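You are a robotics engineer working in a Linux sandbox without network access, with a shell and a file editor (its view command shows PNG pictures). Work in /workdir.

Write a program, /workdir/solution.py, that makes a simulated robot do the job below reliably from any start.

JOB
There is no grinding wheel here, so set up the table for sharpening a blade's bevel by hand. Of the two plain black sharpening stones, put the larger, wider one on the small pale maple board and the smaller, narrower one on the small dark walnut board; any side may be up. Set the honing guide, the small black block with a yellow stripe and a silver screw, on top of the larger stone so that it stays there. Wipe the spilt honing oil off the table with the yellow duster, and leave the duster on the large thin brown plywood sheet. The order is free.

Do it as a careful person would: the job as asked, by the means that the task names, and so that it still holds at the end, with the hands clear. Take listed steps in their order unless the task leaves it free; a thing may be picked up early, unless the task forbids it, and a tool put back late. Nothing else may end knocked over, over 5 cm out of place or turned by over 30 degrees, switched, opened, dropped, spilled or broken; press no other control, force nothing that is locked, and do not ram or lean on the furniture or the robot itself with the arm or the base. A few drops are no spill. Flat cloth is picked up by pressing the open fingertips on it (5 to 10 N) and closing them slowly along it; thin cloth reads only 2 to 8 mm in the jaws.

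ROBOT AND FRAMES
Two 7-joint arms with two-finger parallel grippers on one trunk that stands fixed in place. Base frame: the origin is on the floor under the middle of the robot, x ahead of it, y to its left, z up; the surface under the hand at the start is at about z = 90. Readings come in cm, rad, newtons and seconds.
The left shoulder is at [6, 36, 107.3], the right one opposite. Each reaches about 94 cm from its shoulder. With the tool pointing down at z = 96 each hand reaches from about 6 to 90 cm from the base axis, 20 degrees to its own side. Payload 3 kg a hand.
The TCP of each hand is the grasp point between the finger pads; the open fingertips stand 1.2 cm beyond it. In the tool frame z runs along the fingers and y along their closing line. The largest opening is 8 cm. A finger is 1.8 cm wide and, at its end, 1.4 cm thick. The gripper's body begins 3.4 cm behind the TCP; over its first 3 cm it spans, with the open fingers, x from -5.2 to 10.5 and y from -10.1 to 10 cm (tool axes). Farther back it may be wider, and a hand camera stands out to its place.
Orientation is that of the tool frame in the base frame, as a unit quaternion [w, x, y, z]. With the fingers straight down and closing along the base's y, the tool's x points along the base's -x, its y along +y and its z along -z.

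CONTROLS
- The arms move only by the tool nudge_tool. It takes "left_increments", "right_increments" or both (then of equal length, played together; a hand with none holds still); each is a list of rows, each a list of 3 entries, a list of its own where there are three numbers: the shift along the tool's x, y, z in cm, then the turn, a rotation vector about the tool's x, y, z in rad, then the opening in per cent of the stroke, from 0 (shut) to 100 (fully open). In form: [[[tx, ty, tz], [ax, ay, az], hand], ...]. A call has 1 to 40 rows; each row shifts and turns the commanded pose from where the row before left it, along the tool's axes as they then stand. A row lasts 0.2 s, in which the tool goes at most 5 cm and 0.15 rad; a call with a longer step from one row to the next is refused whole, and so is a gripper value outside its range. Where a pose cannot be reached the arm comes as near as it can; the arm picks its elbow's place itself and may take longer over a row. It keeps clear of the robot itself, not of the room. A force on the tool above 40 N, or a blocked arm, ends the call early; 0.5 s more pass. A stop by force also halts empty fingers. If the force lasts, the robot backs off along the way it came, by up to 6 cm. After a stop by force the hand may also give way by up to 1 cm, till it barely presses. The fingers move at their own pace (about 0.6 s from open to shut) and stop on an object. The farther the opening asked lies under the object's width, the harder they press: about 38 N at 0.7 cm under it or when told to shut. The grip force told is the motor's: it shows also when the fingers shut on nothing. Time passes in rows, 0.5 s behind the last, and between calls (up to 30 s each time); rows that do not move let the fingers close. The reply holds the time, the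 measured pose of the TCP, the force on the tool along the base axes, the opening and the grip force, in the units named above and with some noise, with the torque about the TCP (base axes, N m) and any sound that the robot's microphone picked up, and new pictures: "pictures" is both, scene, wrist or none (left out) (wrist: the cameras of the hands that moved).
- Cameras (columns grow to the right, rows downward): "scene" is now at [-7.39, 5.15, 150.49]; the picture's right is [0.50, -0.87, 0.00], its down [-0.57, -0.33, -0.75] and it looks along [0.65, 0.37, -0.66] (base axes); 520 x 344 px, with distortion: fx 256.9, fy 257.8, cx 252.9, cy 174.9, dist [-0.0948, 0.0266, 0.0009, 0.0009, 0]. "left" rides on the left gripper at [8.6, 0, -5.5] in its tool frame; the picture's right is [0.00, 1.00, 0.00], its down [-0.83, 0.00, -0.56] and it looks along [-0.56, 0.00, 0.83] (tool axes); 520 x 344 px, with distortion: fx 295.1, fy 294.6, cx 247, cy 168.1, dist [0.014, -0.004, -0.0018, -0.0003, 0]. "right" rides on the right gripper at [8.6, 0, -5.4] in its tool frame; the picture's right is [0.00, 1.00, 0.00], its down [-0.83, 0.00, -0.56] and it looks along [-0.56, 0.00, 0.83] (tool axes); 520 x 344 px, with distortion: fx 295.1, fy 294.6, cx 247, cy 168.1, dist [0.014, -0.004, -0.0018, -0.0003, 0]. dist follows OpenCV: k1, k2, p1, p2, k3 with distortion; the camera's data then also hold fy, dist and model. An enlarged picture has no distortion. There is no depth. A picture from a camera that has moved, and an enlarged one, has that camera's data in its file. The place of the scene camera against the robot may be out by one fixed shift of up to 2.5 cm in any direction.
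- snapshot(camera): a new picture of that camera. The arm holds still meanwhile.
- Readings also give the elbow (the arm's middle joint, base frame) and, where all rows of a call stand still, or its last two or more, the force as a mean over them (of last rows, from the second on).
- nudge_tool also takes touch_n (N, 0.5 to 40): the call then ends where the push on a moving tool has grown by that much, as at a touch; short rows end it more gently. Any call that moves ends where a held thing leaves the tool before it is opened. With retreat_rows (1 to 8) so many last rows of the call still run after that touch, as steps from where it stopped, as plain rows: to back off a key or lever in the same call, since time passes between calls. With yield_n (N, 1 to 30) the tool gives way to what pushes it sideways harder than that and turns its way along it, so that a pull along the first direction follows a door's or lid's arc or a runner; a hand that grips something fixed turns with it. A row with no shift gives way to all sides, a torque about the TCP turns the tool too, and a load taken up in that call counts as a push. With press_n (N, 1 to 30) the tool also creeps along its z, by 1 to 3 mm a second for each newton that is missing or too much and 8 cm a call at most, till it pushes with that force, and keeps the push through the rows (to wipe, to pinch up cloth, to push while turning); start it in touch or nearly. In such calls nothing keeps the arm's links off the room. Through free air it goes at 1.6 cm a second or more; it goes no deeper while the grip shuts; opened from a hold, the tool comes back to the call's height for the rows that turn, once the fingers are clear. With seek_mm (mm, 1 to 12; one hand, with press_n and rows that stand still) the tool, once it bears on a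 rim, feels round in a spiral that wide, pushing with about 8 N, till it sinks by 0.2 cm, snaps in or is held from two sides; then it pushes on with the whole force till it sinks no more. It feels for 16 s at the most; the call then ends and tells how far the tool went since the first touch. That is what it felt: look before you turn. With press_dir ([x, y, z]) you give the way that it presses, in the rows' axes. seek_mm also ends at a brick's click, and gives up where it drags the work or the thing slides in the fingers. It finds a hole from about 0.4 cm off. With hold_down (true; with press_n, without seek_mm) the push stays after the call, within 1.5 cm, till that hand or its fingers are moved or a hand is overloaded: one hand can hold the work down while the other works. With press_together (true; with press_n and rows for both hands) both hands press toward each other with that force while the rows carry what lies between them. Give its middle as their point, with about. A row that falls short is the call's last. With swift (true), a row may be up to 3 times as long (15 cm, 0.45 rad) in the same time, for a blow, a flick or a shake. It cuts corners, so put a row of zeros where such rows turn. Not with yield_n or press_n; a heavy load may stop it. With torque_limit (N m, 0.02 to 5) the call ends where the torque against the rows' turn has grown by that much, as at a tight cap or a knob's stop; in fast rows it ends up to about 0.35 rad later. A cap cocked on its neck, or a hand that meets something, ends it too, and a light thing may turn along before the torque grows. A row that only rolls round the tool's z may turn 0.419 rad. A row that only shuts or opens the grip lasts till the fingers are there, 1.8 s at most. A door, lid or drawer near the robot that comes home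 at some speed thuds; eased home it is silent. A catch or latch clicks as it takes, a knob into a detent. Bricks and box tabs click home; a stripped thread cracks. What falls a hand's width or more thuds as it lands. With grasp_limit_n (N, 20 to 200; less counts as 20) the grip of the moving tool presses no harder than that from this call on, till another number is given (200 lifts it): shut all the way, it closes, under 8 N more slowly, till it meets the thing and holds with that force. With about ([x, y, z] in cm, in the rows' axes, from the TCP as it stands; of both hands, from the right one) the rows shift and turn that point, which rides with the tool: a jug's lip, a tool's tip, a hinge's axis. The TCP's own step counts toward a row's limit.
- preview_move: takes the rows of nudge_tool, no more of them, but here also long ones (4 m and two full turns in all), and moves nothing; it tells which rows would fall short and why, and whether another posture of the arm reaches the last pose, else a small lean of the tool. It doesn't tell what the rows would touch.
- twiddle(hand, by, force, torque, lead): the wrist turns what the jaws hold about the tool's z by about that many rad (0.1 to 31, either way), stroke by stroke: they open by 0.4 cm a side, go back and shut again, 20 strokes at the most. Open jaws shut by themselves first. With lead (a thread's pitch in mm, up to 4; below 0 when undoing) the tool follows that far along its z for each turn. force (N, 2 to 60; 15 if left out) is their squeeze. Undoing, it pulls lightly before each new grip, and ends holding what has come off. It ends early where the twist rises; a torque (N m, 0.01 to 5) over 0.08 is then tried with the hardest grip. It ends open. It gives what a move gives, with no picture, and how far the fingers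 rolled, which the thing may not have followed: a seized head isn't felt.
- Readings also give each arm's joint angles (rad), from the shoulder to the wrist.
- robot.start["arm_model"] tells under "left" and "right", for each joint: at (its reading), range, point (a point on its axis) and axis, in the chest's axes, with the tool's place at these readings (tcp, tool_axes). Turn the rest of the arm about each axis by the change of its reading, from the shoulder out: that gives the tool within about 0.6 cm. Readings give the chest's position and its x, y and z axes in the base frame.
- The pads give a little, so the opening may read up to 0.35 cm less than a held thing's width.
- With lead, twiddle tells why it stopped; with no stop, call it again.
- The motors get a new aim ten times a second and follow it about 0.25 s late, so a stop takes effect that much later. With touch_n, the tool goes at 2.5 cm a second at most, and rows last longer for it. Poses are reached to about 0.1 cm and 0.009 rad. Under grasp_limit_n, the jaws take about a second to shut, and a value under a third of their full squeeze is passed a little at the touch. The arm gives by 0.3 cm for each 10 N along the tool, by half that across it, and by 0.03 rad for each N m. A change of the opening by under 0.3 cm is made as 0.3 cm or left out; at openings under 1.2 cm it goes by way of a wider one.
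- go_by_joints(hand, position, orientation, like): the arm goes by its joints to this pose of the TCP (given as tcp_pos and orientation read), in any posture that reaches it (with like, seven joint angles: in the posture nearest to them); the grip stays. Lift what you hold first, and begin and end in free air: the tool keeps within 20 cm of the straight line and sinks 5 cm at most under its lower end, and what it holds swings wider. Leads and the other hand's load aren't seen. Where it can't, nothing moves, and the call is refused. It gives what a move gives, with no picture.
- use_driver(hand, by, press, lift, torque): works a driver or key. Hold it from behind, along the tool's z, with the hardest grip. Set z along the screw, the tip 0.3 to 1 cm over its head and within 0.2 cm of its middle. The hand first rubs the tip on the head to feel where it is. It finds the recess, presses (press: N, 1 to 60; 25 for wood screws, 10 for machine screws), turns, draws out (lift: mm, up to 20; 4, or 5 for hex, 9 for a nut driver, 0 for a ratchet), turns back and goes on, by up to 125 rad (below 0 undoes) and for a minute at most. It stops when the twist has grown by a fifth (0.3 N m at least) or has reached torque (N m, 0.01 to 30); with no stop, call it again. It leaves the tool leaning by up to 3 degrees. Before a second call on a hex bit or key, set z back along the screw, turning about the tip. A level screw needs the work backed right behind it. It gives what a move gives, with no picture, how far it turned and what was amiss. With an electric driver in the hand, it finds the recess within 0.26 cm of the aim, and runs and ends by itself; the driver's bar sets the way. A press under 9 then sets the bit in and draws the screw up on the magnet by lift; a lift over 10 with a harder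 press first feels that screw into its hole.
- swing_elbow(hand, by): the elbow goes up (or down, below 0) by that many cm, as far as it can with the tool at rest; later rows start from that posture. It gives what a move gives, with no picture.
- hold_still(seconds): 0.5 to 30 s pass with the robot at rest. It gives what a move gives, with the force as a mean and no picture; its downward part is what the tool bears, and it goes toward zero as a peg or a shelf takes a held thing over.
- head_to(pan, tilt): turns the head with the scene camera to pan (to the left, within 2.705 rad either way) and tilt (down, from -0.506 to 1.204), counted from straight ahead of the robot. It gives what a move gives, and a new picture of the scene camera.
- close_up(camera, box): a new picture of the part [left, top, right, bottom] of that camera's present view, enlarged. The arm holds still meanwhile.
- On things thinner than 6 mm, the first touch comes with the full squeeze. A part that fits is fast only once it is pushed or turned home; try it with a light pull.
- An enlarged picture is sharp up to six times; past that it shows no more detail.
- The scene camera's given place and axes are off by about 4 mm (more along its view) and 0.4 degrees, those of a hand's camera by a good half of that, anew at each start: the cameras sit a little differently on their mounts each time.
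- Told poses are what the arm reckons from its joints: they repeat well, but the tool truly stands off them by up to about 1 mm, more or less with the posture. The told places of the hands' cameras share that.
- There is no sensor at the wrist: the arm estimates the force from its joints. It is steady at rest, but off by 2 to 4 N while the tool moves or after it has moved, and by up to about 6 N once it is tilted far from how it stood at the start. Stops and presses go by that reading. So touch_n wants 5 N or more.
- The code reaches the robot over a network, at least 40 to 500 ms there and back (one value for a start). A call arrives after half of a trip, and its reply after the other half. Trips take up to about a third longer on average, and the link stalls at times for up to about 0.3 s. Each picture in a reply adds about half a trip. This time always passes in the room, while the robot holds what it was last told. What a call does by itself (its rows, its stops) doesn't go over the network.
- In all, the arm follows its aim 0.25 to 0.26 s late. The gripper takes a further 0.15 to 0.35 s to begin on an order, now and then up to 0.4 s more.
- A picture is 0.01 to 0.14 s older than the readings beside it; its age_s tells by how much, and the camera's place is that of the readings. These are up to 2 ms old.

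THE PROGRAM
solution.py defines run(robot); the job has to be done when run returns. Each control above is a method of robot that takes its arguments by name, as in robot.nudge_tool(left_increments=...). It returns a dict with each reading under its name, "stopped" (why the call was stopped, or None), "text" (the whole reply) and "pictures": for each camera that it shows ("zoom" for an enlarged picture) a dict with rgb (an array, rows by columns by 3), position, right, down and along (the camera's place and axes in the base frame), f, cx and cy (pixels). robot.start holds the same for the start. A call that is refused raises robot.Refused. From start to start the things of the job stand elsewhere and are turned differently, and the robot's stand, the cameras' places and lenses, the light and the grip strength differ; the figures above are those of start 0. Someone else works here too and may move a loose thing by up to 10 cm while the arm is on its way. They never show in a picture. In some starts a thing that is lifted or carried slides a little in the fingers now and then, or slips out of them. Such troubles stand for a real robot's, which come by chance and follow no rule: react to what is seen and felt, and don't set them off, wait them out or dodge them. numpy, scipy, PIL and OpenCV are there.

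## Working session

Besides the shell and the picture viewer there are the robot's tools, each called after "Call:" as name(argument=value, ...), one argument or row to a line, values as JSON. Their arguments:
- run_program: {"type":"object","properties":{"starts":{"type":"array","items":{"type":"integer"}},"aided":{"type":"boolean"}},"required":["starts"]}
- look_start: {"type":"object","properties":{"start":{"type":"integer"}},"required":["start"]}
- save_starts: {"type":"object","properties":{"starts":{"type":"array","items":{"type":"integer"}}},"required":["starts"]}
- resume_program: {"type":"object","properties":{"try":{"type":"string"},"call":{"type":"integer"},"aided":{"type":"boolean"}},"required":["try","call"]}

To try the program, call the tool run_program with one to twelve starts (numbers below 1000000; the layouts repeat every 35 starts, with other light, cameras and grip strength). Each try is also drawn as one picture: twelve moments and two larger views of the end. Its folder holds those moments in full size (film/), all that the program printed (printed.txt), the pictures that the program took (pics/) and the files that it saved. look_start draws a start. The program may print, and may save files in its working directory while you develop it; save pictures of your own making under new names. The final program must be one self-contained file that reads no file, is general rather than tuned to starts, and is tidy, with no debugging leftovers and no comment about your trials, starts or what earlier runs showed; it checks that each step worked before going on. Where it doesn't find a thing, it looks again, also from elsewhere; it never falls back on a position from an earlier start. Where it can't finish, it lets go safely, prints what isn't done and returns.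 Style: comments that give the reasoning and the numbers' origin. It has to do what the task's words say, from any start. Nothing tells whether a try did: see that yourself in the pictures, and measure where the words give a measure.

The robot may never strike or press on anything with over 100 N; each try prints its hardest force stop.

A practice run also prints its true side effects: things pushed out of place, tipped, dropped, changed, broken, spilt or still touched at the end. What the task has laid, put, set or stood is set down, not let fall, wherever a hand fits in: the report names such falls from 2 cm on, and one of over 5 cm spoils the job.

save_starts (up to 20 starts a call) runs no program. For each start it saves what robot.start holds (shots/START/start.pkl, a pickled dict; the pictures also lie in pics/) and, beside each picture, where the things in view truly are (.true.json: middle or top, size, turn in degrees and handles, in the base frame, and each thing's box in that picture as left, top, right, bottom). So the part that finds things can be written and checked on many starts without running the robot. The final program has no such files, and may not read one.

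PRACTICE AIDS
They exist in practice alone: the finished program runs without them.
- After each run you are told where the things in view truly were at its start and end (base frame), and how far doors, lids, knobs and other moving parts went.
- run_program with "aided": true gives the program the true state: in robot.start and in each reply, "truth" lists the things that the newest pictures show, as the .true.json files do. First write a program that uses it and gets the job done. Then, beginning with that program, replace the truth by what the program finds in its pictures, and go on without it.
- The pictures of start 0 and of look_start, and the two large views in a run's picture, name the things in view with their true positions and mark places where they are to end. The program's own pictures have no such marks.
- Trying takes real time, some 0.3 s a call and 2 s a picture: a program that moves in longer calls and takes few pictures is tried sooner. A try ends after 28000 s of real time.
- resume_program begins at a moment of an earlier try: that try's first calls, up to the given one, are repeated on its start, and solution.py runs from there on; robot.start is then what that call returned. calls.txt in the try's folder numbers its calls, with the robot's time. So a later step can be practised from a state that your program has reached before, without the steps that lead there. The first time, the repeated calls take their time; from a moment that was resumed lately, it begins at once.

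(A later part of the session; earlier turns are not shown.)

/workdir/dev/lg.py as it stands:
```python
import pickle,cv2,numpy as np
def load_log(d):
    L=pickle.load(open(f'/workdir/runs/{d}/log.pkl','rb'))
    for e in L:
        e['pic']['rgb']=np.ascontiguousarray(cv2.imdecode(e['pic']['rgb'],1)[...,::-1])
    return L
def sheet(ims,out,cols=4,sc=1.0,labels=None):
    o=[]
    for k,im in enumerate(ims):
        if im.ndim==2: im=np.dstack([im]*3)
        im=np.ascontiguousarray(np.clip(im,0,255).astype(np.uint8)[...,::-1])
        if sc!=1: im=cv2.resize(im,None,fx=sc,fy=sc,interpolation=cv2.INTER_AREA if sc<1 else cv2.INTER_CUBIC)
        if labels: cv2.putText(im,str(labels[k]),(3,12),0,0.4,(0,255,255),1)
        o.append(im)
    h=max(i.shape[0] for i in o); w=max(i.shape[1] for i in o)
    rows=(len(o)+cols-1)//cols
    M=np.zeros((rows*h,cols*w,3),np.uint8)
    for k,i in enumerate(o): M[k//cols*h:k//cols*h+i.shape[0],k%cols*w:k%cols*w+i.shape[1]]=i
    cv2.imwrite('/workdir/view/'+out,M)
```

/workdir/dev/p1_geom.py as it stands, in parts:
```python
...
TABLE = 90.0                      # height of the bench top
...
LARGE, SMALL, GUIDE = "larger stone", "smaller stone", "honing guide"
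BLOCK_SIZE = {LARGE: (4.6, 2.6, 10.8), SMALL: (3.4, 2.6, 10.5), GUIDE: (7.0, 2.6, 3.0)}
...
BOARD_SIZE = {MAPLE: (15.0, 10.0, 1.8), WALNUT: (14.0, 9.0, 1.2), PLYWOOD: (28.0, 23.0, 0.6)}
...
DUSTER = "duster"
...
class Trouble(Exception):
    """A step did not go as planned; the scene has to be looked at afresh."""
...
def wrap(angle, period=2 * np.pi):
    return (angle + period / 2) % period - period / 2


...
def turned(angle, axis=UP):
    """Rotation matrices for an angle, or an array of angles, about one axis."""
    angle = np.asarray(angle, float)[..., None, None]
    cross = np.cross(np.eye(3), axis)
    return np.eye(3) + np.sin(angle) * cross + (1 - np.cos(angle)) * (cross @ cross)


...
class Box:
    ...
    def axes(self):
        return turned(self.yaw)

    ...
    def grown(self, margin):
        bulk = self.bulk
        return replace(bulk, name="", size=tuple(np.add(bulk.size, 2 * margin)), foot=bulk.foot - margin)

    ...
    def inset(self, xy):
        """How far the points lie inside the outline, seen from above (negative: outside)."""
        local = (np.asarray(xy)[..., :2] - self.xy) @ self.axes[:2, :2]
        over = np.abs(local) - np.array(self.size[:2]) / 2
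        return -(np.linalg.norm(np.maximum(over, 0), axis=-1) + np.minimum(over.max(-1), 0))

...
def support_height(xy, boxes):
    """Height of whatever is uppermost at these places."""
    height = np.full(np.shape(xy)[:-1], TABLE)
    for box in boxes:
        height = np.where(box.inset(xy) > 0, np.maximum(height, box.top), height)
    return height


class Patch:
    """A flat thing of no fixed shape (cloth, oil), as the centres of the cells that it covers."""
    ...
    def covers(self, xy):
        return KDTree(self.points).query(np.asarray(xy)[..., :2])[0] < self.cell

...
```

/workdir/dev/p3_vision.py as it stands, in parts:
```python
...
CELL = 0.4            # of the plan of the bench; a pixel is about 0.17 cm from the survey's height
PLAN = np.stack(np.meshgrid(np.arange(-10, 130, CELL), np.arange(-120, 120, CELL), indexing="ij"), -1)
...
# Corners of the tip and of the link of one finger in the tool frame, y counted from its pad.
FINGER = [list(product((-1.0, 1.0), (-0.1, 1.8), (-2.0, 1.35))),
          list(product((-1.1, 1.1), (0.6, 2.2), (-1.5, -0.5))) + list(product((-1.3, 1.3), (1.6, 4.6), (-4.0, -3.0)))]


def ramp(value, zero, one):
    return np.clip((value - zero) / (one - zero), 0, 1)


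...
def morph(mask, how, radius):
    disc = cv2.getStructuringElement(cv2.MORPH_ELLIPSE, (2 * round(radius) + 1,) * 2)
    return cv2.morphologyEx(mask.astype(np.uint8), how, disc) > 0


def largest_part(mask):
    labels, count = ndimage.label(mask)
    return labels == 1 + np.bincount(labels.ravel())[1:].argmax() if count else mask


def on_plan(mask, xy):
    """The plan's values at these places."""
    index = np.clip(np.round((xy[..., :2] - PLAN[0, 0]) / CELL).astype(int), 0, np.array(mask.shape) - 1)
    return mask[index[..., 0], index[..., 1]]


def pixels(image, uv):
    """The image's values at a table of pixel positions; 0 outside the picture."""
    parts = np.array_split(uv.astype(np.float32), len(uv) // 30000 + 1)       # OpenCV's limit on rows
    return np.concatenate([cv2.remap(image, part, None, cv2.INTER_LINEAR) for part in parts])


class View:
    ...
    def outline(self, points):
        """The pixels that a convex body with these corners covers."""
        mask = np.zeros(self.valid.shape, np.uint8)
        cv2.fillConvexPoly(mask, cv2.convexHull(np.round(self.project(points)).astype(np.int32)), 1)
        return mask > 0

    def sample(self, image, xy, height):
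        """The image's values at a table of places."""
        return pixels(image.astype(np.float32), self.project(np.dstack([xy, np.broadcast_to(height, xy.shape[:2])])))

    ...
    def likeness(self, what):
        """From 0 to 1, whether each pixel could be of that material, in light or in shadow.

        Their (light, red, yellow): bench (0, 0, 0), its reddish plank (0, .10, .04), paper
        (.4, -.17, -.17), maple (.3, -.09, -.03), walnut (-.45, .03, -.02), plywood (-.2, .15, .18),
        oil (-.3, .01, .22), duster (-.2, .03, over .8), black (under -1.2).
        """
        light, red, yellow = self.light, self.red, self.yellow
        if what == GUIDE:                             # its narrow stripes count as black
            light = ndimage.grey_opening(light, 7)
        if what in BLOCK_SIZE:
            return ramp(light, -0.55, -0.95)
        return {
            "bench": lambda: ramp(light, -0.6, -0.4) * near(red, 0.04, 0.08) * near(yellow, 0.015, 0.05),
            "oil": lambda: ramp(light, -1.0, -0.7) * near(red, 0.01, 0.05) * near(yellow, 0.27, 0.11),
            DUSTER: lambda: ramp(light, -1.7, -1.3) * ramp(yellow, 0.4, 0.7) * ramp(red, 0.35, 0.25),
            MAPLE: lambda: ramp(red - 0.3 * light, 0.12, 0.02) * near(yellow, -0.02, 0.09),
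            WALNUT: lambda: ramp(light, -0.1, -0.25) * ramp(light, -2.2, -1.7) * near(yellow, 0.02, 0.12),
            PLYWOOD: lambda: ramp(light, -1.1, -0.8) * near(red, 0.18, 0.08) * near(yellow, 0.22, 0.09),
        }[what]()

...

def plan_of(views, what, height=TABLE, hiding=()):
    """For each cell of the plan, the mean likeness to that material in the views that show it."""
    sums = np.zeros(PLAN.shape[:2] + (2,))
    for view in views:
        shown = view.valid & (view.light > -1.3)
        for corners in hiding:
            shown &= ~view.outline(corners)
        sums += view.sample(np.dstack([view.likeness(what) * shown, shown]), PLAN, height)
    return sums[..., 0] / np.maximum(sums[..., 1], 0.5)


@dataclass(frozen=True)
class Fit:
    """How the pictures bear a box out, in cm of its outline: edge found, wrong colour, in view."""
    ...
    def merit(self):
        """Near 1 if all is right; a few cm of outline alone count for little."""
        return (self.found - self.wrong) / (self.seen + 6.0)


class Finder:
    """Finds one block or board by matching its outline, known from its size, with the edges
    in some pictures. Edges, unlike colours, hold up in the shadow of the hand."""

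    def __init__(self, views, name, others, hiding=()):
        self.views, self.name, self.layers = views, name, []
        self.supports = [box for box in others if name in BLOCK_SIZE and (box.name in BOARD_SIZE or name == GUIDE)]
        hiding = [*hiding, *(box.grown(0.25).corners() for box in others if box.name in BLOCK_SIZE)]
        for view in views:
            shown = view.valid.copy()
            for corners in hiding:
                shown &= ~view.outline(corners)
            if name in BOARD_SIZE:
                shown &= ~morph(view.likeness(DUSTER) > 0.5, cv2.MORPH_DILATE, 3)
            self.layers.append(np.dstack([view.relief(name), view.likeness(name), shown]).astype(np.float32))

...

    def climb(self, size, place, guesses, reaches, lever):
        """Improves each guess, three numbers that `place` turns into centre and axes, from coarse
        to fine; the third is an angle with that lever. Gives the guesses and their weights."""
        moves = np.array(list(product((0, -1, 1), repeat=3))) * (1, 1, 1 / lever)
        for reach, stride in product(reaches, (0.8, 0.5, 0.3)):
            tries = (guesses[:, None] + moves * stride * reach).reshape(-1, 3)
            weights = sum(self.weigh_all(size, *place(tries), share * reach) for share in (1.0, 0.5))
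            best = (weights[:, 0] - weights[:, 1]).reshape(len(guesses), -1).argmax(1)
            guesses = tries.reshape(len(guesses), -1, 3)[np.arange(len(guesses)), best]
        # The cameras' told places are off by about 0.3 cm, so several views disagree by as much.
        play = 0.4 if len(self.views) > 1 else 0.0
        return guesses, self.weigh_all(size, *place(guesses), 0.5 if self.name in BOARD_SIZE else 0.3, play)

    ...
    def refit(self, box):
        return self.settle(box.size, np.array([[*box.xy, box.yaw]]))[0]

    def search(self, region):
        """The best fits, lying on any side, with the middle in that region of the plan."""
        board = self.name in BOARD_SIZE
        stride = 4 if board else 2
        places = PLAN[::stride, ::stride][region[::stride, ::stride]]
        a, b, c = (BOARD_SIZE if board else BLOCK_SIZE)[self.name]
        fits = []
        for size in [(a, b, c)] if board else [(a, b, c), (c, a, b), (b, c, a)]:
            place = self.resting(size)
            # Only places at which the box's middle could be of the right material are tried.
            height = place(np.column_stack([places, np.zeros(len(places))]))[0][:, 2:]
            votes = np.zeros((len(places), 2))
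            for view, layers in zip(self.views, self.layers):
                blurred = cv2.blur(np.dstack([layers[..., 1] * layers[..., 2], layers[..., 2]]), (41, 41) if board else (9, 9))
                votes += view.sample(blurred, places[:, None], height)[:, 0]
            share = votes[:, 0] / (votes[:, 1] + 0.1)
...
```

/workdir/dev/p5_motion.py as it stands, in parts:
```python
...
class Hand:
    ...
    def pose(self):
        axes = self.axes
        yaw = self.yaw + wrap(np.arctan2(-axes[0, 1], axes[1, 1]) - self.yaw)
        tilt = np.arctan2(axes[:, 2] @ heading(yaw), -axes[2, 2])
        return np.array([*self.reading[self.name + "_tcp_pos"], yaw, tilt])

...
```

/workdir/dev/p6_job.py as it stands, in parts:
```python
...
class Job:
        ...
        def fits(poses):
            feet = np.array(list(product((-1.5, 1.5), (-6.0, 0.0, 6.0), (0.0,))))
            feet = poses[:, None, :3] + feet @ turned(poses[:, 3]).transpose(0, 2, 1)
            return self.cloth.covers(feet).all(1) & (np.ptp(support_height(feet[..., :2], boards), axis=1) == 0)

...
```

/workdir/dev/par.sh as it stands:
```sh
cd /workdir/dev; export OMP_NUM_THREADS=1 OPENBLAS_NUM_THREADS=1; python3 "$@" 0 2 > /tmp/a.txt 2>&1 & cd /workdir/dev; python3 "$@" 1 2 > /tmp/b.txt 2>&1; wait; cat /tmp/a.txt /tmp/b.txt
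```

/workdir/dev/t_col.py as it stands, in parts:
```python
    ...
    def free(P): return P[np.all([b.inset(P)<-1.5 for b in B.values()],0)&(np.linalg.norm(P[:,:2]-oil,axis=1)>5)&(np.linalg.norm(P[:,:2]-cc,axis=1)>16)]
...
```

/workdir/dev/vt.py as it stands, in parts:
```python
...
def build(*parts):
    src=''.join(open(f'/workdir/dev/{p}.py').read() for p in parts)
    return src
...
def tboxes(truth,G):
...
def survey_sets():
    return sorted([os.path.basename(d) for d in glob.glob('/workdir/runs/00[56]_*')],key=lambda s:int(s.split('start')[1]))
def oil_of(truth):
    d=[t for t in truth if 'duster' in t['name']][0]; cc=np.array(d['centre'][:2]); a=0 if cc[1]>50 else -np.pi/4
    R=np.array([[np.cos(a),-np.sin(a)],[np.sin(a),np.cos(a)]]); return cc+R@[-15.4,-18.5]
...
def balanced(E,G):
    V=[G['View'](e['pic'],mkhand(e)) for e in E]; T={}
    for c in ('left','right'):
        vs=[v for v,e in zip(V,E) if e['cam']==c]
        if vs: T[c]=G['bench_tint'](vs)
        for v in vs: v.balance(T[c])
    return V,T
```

View /workdir/view/a.png

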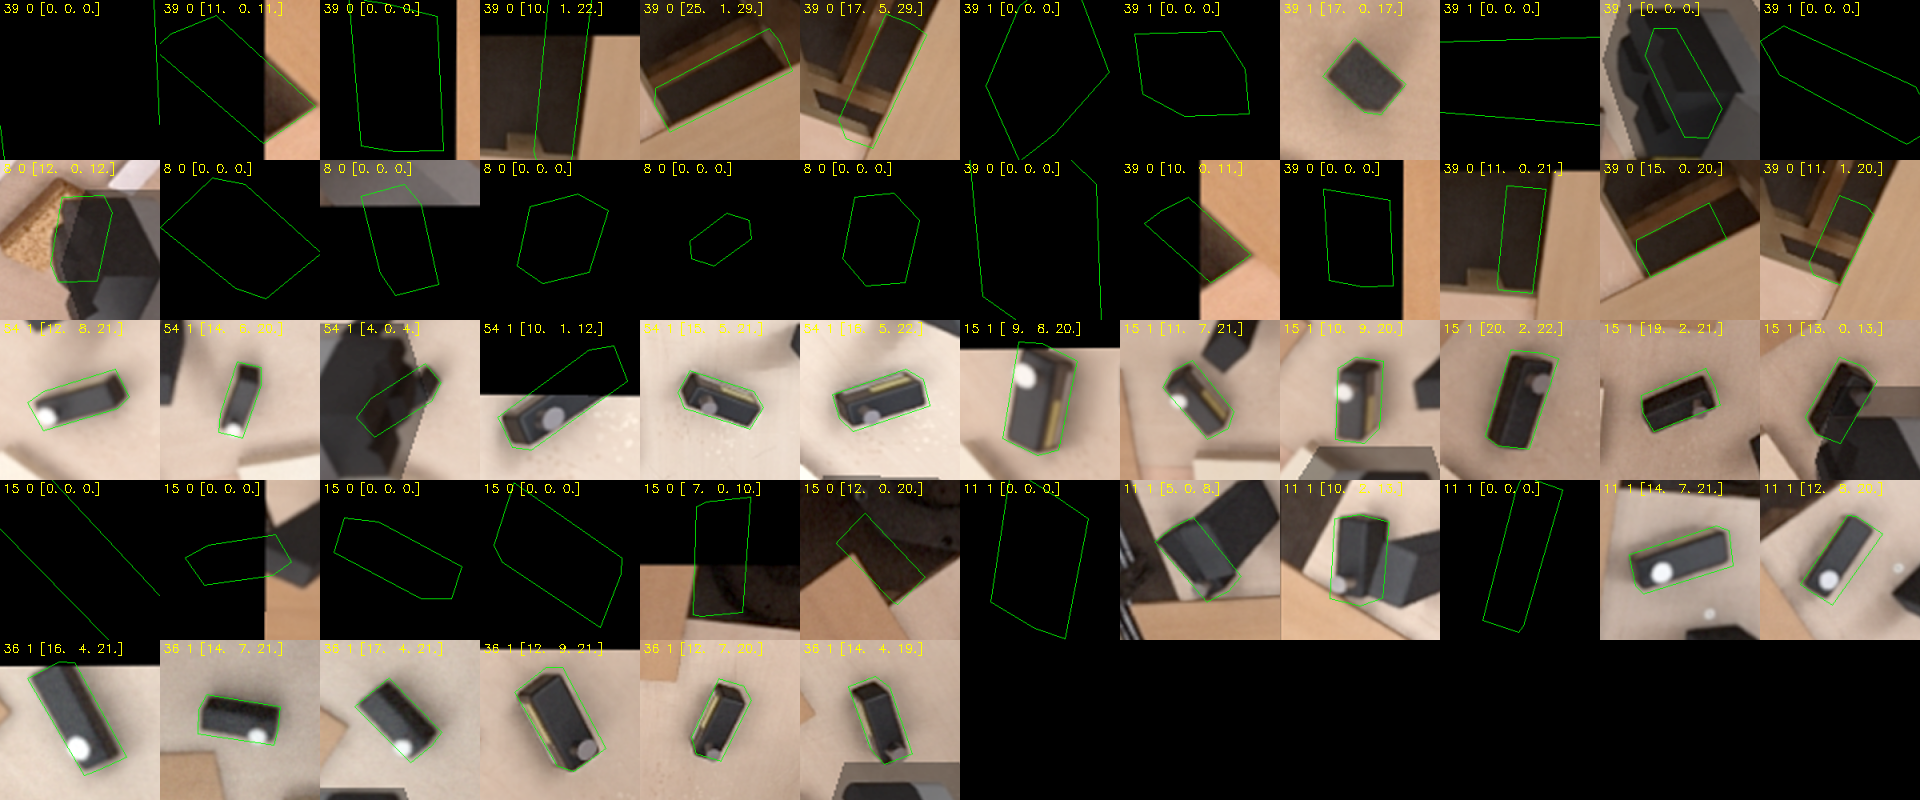

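```bash
cd /workdir; python3 - <<'EOF'
s=open('/workdir/dev/p3_vision.py').read()
s=s.replace('''FINGER = [list(product((-1.0, 1.0), (-0.1, 1.8), (-2.0, 1.35))),
          list(product((-1.1, 1.1), (0.6, 2.2), (-1.5, -0.5))) + list(product((-1.3, 1.3), (1.6, 4.6), (-4.0, -3.0)))]
''','''FINGER = [list(product((-1.3, 1.3), (-0.3, 2.1), (-2.0, 1.6))),
          list(product((-1.3, 1.3), (0.5, 2.5), (-1.5, -0.5))) + list(product((-1.5, 1.5), (1.5, 5.0), (-4.0, -3.0)))]
''')
s=s.replace('''        if what == GUIDE:                             # its narrow stripes count as black
            light = ndimage.grey_opening(light, 7)
        if what in BLOCK_SIZE:
            return ramp(light, -0.55, -0.95)
        return {
''','''        black = ramp(light, -0.55, -0.95)
        return {
            LARGE: lambda: black,
            SMALL: lambda: black,
            # Its stripes are narrow, its screw is grey and never far from black.
            GUIDE: lambda: np.maximum(ndimage.grey_closing(black, 7),
                                      ramp(red + yellow, -0.1, -0.2) * ndimage.grey_dilation(black, 15)),
''')
s=s.replace('''def largest_part(mask):''','''def widened(mask, cm):
    """A mask of the plan with a border of that width added, or taken away if it is negative."""
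    if cm < 0:
        return ndimage.distance_transform_edt(mask) > -cm / CELL
    return ndimage.distance_transform_edt(~mask) <= cm / CELL if mask.any() else mask


def largest_part(mask):''')
a=s.index('def on_plan'); b=s.index('def pixels')
s=s[:a]+s[b:]
a=s.index('def plan_of'); b=s.index('@dataclass(frozen=True)\nclass Fit')
s=s[:a]+'''def plan_of(views, what, height=TABLE, hiding=(), places=PLAN):
    """For each place, the mean likeness to that material in the views that show it, or NaN."""
    sums = np.zeros(places.shape[:2] + (2,))
    for view in views:
        shown = view.free(hiding) & (view.light > -1.3)
        if what != DUSTER:
            shown &= view.free_of_duster()
        sums += view.sample(np.dstack([view.likeness(what) * shown, shown]), places, height)
    return np.where(sums[..., 1] > 0.9, sums[..., 0] / np.maximum(sums[..., 1], 0.9), np.nan)


'''+s[b:]
s=s.replace('''    def sample(self, image, xy, height):''','''    def free(self, hiding):
        """The pixels that neither the fingers nor any of these convex bodies may cover."""
        return self.valid & ~np.any([self.outline(corners) for corners in hiding], axis=0)

    def free_of_duster(self):
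        return ~morph(self.likeness(DUSTER) > 0.5, cv2.MORPH_DILATE, 4)

    def sample(self, image, xy, height):''')
s=s.replace('''            shown = view.valid.copy()
            for corners in hiding:
                shown &= ~view.outline(corners)
            if name in BOARD_SIZE:
                shown &= ~morph(view.likeness(DUSTER) > 0.5, cv2.MORPH_DILATE, 3)
''','''            shown = view.free(hiding) & (name in BLOCK_SIZE or view.free_of_duster())
''')
s=s.replace('''    def climb(self, size, place, guesses, reaches, lever):
        """Improves each guess, three numbers that `place` turns into centre and axes, from coarse
        to fine; the third is an angle with that lever. Gives the guesses and their weights."""
        moves = np.array(list(product((0, -1, 1), repeat=3))) * (1, 1, 1 / lever)
        for reach, stride in product(reaches, (0.8, 0.5, 0.3)):
            tries = (guesses[:, None] + moves * stride * reach).reshape(-1, 3)
''','''    def climb(self, size, place, guesses, reaches, lever):
        """Improves each guess, a few numbers that `place` turns into centre and axes, from coarse
        to fine; the last is an angle with that lever. Gives the guesses and their weights."""
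        count, length = guesses.shape
        moves = np.array(list(product((0.0, -1.0, 1.0), repeat=length)))
        moves[:, -1] /= lever
        for reach, stride in product(reaches, (0.8, 0.5, 0.3)):
            tries = (guesses[:, None] + moves * stride * reach).reshape(-1, length)
''')
s=s.replace('''.reshape(len(guesses), -1).argmax(1)
            guesses = tries.reshape(len(guesses), -1, 3)[np.arange(len(guesses)), best]''','''.reshape(count, -1).argmax(1)
            guesses = tries.reshape(count, -1, length)[np.arange(count), best]''')
s=s.replace('''    def search(self, region):
        """The best fits, lying on any side, with the middle in that region of the plan."""''','''    def search(self, region, sizes=None):
        """The best fits with the middle in that region of the plan, by default lying on any side."""''')
s=s.replace("for size in [(a, b, c)] if board else [(a, b, c), (c, a, b), (b, c, a)]:","for size in sizes or ([(a, b, c)] if board else [(a, b, c), (c, a, b), (b, c, a)]):")
s+='''
    def in_hand(self, grip, hand):
        """The grip as the picture shows it: the block can slide and turn between the pads."""
        def place(rows):
            pitch = turned(rows[:, 3], [0, 1, 0])
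            return hand.pose[:3] + (pitch @ grip.centre + rows[:, :3]) @ hand.axes.T, hand.axes @ pitch @ grip.axes

        down = -hand.axes[2]
        guesses = np.array([(*(slid * down), pitch) for slid in (0, 0.8, 1.6) for pitch in (0, -0.15, 0.15, -0.3, 0.3)])
        rows, weights = self.climb(grip.block.size, place, guesses, (0.5, 0.3, 0.15), 6.0)
        # Of what the picture cannot tell apart, the least change is the likeliest.
        change = np.linalg.norm(rows[:, [0, 2, 3]] * (1, 1, 4), axis=1)
        best = np.argmax(weights[:, 0] - weights[:, 1] - 0.6 * change)
        pitch = turned(rows[best, 3], [0, 1, 0])
        return (replace(grip, centre=pitch @ grip.centre + rows[best, :3] * (1, 0, 1), axes=pitch @ grip.axes),
                Fit(grip.block, *weights[best]))


class Scene:
    """Where everything is, as far as the pictures have shown it."""

    def __init__(self):
        self.things = {}              # blocks and boards by name
        self.cloth = None
        self.oil = None               # what is left of the oil
        self.spill = None             # the oil as first seen
        self.zone = None              # mask of the plan: the bench top, up to the drawing
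        self.doubt = True             # is a survey needed before anything more is done?

    def others(self, name):
        return [box for box in self.things.values() if box.name != name]

    def hiding(self):
        return [box.grown(0.4).corners() for box in self.things.values() if box.name in BLOCK_SIZE]

    def read(self, views):
        """Finds everything afresh. Returns what is not sure yet, with the place of a hint or None."""
        cloth = largest_part(morph(plan_of(views, DUSTER, TABLE + 1) > 0.5, cv2.MORPH_OPEN, 2))
        self.cloth = Patch(PLAN[cloth], CELL)
        solid = morph((plan_of(views, "bench") > 0.5) | widened(cloth, 1.5), cv2.MORPH_OPEN, 2)
        self.things, fits = {}, {}

        def take(name, found):
            if found:
                fits[name], self.things[name] = found[0], found[0].box

        around = widened(largest_part(solid), 10)
        for name in BOARD_SIZE:
            take(name, Finder(views, name, []).search(around))
        for board in self.things.values():
            solid |= board.inset(PLAN) > -0.5
        # Closing by 3 cm fills in where blocks stand, but not the dark floor in the bench's corners.
        self.zone = ndimage.binary_fill_holes(widened(widened(largest_part(solid), 3), -3))
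        # The smaller outline also fits fairly well into the larger stone, so they are chosen as a pair.
        stones = [Finder(views, name, self.others(name)).search(self.zone) for name in (LARGE, SMALL)]
        pairs = [pair for pair in product(*stones) if np.linalg.norm(pair[0].box.xy - pair[1].box.xy) > 2.4]
        for fit in max(pairs, key=lambda pair: pair[0].merit + pair[1].merit, default=()):
            take(fit.box.name, [fit])
        take(GUIDE, Finder(views, GUIDE, self.others(GUIDE)).search(self.zone))
        for name, box in list(self.things.items()):
            take(name, [Finder(views, name, self.others(name)).refit(box)])
        self.read_oil(views)

        unsure = {name: fits[name].box.xy if name in fits else None for name in (*BOARD_SIZE, *BLOCK_SIZE)
                  if name not in fits or not fits[name].sure}
        if self.cloth.area < 40:
            unsure[DUSTER] = self.cloth.xy
        if self.oil is None:
            unsure["oil"] = None if self.spill is None else self.spill.xy
        return unsure

    def read_oil(self, views):
        """Sets what is left of the oil, or None if the pictures do not show that."""
        if self.spill is None:
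            olive = (plan_of(views, "oil", hiding=self.hiding()) > 0.5) & widened(self.zone, -1.5)
            olive &= support_height(PLAN, [box.grown(0.5) for box in self.things.values()]) == TABLE
            # Glare leaves white streaks in the puddle.
            puddle = largest_part(morph(morph(olive, cv2.MORPH_CLOSE, 2), cv2.MORPH_OPEN, 2))
            if puddle.sum() * CELL ** 2 > 6:
                self.spill = self.oil = Patch(PLAN[ndimage.binary_fill_holes(puddle)], CELL)
            return
        fine = 0.1
        places = self.spill.xy + np.stack(np.meshgrid(*[np.arange(-6, 6, fine)] * 2, indexing="ij"), -1)
        olive = plan_of(views, "oil", hiding=self.hiding(), places=places)
        hidden = np.isnan(olive) | (support_height(places, [box.grown(0.3) for box in self.things.values()]) > TABLE)
        # Specks under 3 mm across are the wood's grain or the camera's.
        left = morph((olive > 0.4) & ~hidden, cv2.MORPH_OPEN, 1)
        if left.sum() * fine ** 2 > 0.25:
            self.oil = Patch(places[left], fine)
        elif np.mean(hidden[self.spill.covers(places)]) < 0.2:
            self.oil = Patch([], fine)

    def follow(self, view, name, held=None):
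        """Finds that thing again in one picture, as far as 12 cm from where it was."""
        box = self.things[name]
        finder = self.finder(view, name, held)
        stay = finder.refit(box)
        found = finder.search((np.linalg.norm(PLAN - box.xy, axis=-1) < 12) & widened(self.zone, 1), [box.size])
        fit = found[0] if found and found[0].merit > stay.merit + 0.08 else stay
        if fit.merit < (0.25 if fit is stay else 0.45) or fit.wrong > 0.3 * fit.seen:
            raise Trouble(f"the {name} is not where it was")
        self.things[name] = fit.box
        return fit

    def finder(self, view, name, held):
        others = [box for box in self.others(name) if held is None or box.name != held[0]]
        return Finder([view], name, others, [] if held is None else [held[1]])

    def gone(self, view, name, held=None):
        """Does the picture clearly show that the thing is no longer in its place?"""
        fit = self.finder(view, name, held).refit(self.things[name])
        if name in BOARD_SIZE:
            return fit.seen > 20 and fit.found < 0.35 * fit.seen
        return fit.seen > 10 and fit.wrong > 0.45 * fit.seen

    def duster_stayed(self, view):
        """Is there cloth where it should be, and no more than a fringe of it elsewhere?"""
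        yellow, should = plan_of([view], DUSTER, TABLE + 1, self.hiding()), self.cloth.covers(PLAN)
        return (np.sum((yellow < 0.5) & widened(should, -1.5)) + np.sum((yellow > 0.5) & ~widened(should, 2.0))
                < 0.04 * should.sum())
'''
s=s.replace('''        return (self.found - self.wrong) / (self.seen + 6.0)
''','''        return (self.found - self.wrong) / (self.seen + 6.0)

    @property
    def sure(self):
        """A good match, and more outline than one view of a block shows."""
        return self.merit > (0.45 if self.box.name == GUIDE else 0.55) and self.found > 28
''')
open('/workdir/dev/p3_vision.py','w').write(s)
EOF
cat > dev/t_v4.py <<'EOF'
from vt import *
exec(build('p1_geom','p2_arm','p3_vision'))
sets=survey_sets()[int(sys.argv[-2])::int(sys.argv[-1])]
_rf=Finder.refit; M={}
def rf(s,b):
    f=_rf(s,b); M[b.name]=f; return f
Finder.refit=rf
for d in sets:
    L=load_log(d); B=tboxes(L[0]['truth'],globals()); E=L[(1 if sys.argv[1]=='all' else 3):9]; t0=time.time()
    V,_=balanced(E,globals()); S=Scene(); un=S.read(V); out=d[9:]
    for n in B:
        g=S.things.get(n)
        out+=' |%s '%n[:2]+('%.2f/%.0f e%.1f a%.0f%s'%(M[n].merit,M[n].found,np.linalg.norm(g.xy-B[n].xy),abs(np.degrees(wrap(g.yaw-B[n].yaw,np.pi))),'' if g.size==B[n].size and abs(g.foot-B[n].foot)<.2 else ' MODE') if g else 'MISS')
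    du=[t for t in L[0]['truth'] if 'duster' in t['name']][0]
    print(out,'|du %.0f e%.1f'%(S.cloth.area,np.linalg.norm(S.cloth.xy-du['centre'][:2])),'oil %.0f e%.1f'%(S.oil.area,np.linalg.norm(S.oil.xy-oil_of(L[0]['truth']))),list(un),'%.0fs'%(time.time()-t0),flush=True)
EOF
sh dev/par.sh t_v4.py all
```

```text
2 |la 0.94/149 e0.1 a1 |ma 0.96/265 e0.2 a1 |sm 0.88/92 e0.2 a3 |wa 0.97/269 e0.1 a1 |ho 0.72/105 e0.3 a1 |pl 0.92/347 e0.2 a0 |du 476 e0.2 oil 29 e1.9 [] 6s
4 |la 0.80/29 e0.2 a2 |ma 0.98/261 e0.1 a1 |sm 0.90/118 e0.3 a8 |wa 0.89/181 e0.2 a1 |ho 0.71/34 e0.2 a1 |pl 0.84/406 e0.2 a0 |du 450 e0.2 oil 30 e1.9 [] 6s
6 |la 0.87/133 e0.1 a8 |ma 0.94/238 e0.2 a1 |sm 0.94/127 e0.3 a4 |wa 0.93/168 e0.5 a1 |ho 0.72/99 e0.1 a1 |pl 0.89/342 e0.3 a1 |du 476 e1.0 oil 27 e1.6 [] 6s
8 |la 0.92/129 e0.3 a3 |ma 0.98/281 e0.5 a0 |sm 0.89/115 e0.2 a4 |wa 0.96/241 e0.8 a0 |ho 0.78/80 e0.3 a1 |pl 0.90/483 e0.7 a1 |du 468 e0.6 oil 30 e1.5 [] 5s
10 |la 0.95/148 e0.1 a3 |ma 0.97/272 e0.3 a1 |sm 0.94/136 e0.2 a3 |wa 0.96/266 e0.2 a1 |ho 0.91/72 e0.3 a0 |pl 0.93/354 e0.3 a0 |du 472 e0.4 oil 29 e2.1 [] 6s
14 |la 0.96/157 e0.2 a3 |ma 0.98/281 e0.1 a0 |sm 0.96/160 e0.3 a4 |wa 0.94/158 e0.4 a2 |ho 0.87/122 e0.3 a0 |pl 0.94/429 e0.2 a0 |du 441 e0.5 oil 27 e1.8 [] 5s
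35 |la 0.95/132 e0.2 a0 |ma 0.97/250 e0.4 a0 |sm 0.87/45 e0.3 a6 |wa 0.91/241 e0.4 a0 |ho 0.83/61 e0.5 a0 |pl 0.88/425 e0.7 a1 |du 473 e0.3 oil 28 e1.8 [] 6s
39 |la 0.83/29 e0.6 a1 |ma 0.97/246 e0.4 a0 |sm 0.93/119 e0.3 a5 |wa 0.93/174 e0.8 a0 |ho 0.42/21 e8.0 a75 MODE |pl 0.86/416 e0.1 a1 |du 445 e1.0 oil 31 e2.2 ['honing guide'] 6s
44 |la 0.92/74 e0.3 a0 |ma 0.97/281 e0.2 a0 |sm 0.94/127 e0.2 a2 |wa 0.97/243 e0.4 a1 |ho 0.81/108 e0.2 a1 |pl 0.94/341 e0.3 a0 |du 462 e0.6 oil 28 e1.7 [] 7s
47 |la 0.95/119 e0.1 a4 |ma 0.96/142 e0.3 a0 |sm 0.86/36 e0.1 a1 |wa 0.95/219 e0.4 a0 |ho 0.72/61 e0.1 a1 |pl 0.90/503 e0.2 a0 |du 479 e0.2 oil 30 e1.5 [] 6s
51 |la 0.95/178 e0.2 a2 |ma 0.93/260 e0.1 a1 |sm 0.93/143 e0.2 a6 |wa 0.93/154 e0.3 a1 |ho 0.78/122 e0.1 a0 |pl 0.94/349 e0.1 a0 |du 466 e0.5 oil 29 e1.7 [] 7s
53 |la 0.87/85 e0.4 a3 |ma 0.89/307 e0.6 a1 |sm 0.92/101 e0.5 a4 |wa 0.95/149 e0.3 a0 |ho 0.81/93 e0.5 a1 |pl 0.90/575 e0.4 a0 |du 464 e0.4 oil 31 e1.7 [] 6s
3 |la 0.95/138 e0.3 a2 |ma 0.98/263 e0.3 a2 |sm 0.93/143 e0.2 a4 |wa 0.93/174 e0.7 a1 |ho 0.81/91 e0.3 a0 |pl 0.95/359 e0.5 a1 |du 447 e0.7 oil 28 e1.8 [] 7s
5 |la 0.94/166 e0.1 a3 |ma 0.98/299 e0.4 a0 |sm 0.88/115 e0.3 a2 |wa 0.94/164 e0.7 a1 |ho 0.85/79 e0.3 a0 |pl 0.93/381 e0.3 a0 |du 456 e0.4 oil 28 e1.7 [] 6s
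7 |la 0.95/130 e0.3 a0 |ma 0.98/255 e0.4 a1 |sm 0.95/133 e0.3 a1 |wa 0.92/241 e0.6 a1 |ho 0.88/105 e0.4 a1 |pl 0.88/428 e0.6 a1 |du 471 e0.6 oil 30 e1.5 [] 6s
9 |la 0.94/94 e0.1 a2 |ma 0.98/280 e0.1 a1 |sm 0.92/123 e0.1 a6 |wa 0.96/260 e0.5 a1 |ho 0.81/80 e0.4 a0 |pl 0.93/366 e0.1 a0 |du 468 e0.9 oil 29 e1.4 [] 6s
11 |la 0.76/71 e0.2 a13 |ma 0.98/336 e0.2 a1 |sm 0.94/127 e0.1 a4 |wa 0.94/235 e0.6 a0 |ho 0.62/49 e0.4 a1 |pl 0.87/411 e0.4 a0 |du 458 e0.8 oil 28 e1.7 [] 6s
15 |la 0.80/73 e0.1 a9 |ma 0.96/277 e0.2 a0 |sm 0.89/134 e0.1 a2 |wa 0.95/199 e0.6 a1 |ho 0.63/106 e0.1 a2 |pl 0.93/342 e0.3 a1 |du 464 e0.7 oil 29 e1.8 [] 6s
36 |la 0.94/153 e0.2 a2 |ma 0.97/307 e0.0 a0 |sm 0.95/172 e0.2 a8 |wa 0.95/219 e0.5 a1 |ho 0.71/136 e0.1 a1 |pl 0.93/434 e0.1 a0 |du 469 e0.9 oil 29 e1.4 [] 5s
42 |la 0.89/118 e0.2 a8 |ma 0.98/292 e0.2 a0 |sm 0.94/121 e0.3 a1 |wa 0.91/232 e0.3 a1 |ho 0.88/105 e0.1 a0 |pl 0.88/455 e0.4 a1 |du 469 e0.3 oil 30 e2.0 [] 6s
45 |la 0.94/133 e0.2 a6 |ma 0.97/265 e0.4 a0 |sm 0.90/111 e0.3 a11 |wa 0.94/242 e0.1 a0 |ho 0.88/80 e0.3 a1 |pl 0.93/372 e0.3 a0 |du 464 e0.5 oil 28 e2.1 [] 6s
48 |la 0.95/158 e0.2 a0 |ma 0.97/222 e0.3 a1 |sm 0.93/124 e0.5 a4 |wa 0.96/261 e0.4 a0 |ho 0.82/74 e0.4 a0 |pl 0.92/304 e0.5 a1 |du 464 e0.9 oil 28 e1.5 [] 7s
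52 |la 0.95/152 e0.2 a0 |ma 0.92/241 e0.3 a0 |sm 0.95/123 e0.2 a1 |wa 0.98/287 e0.5 a1 |ho 0.66/67 e0.3 a0 |pl 0.90/375 e0.3 a0 |du 468 e0.7 oil 29 e1.7 [] 6s
54 |la 0.67/63 e0.3 a5 |ma 0.93/287 e0.3 a0 |sm 0.81/125 e0.3 a2 |wa 0.94/142 e0.6 a0 |ho 0.52/102 e0.1 a2 |pl 0.92/348 e0.2 a0 |du 445 e1.1 oil 29 e1.5 [] 6s
```

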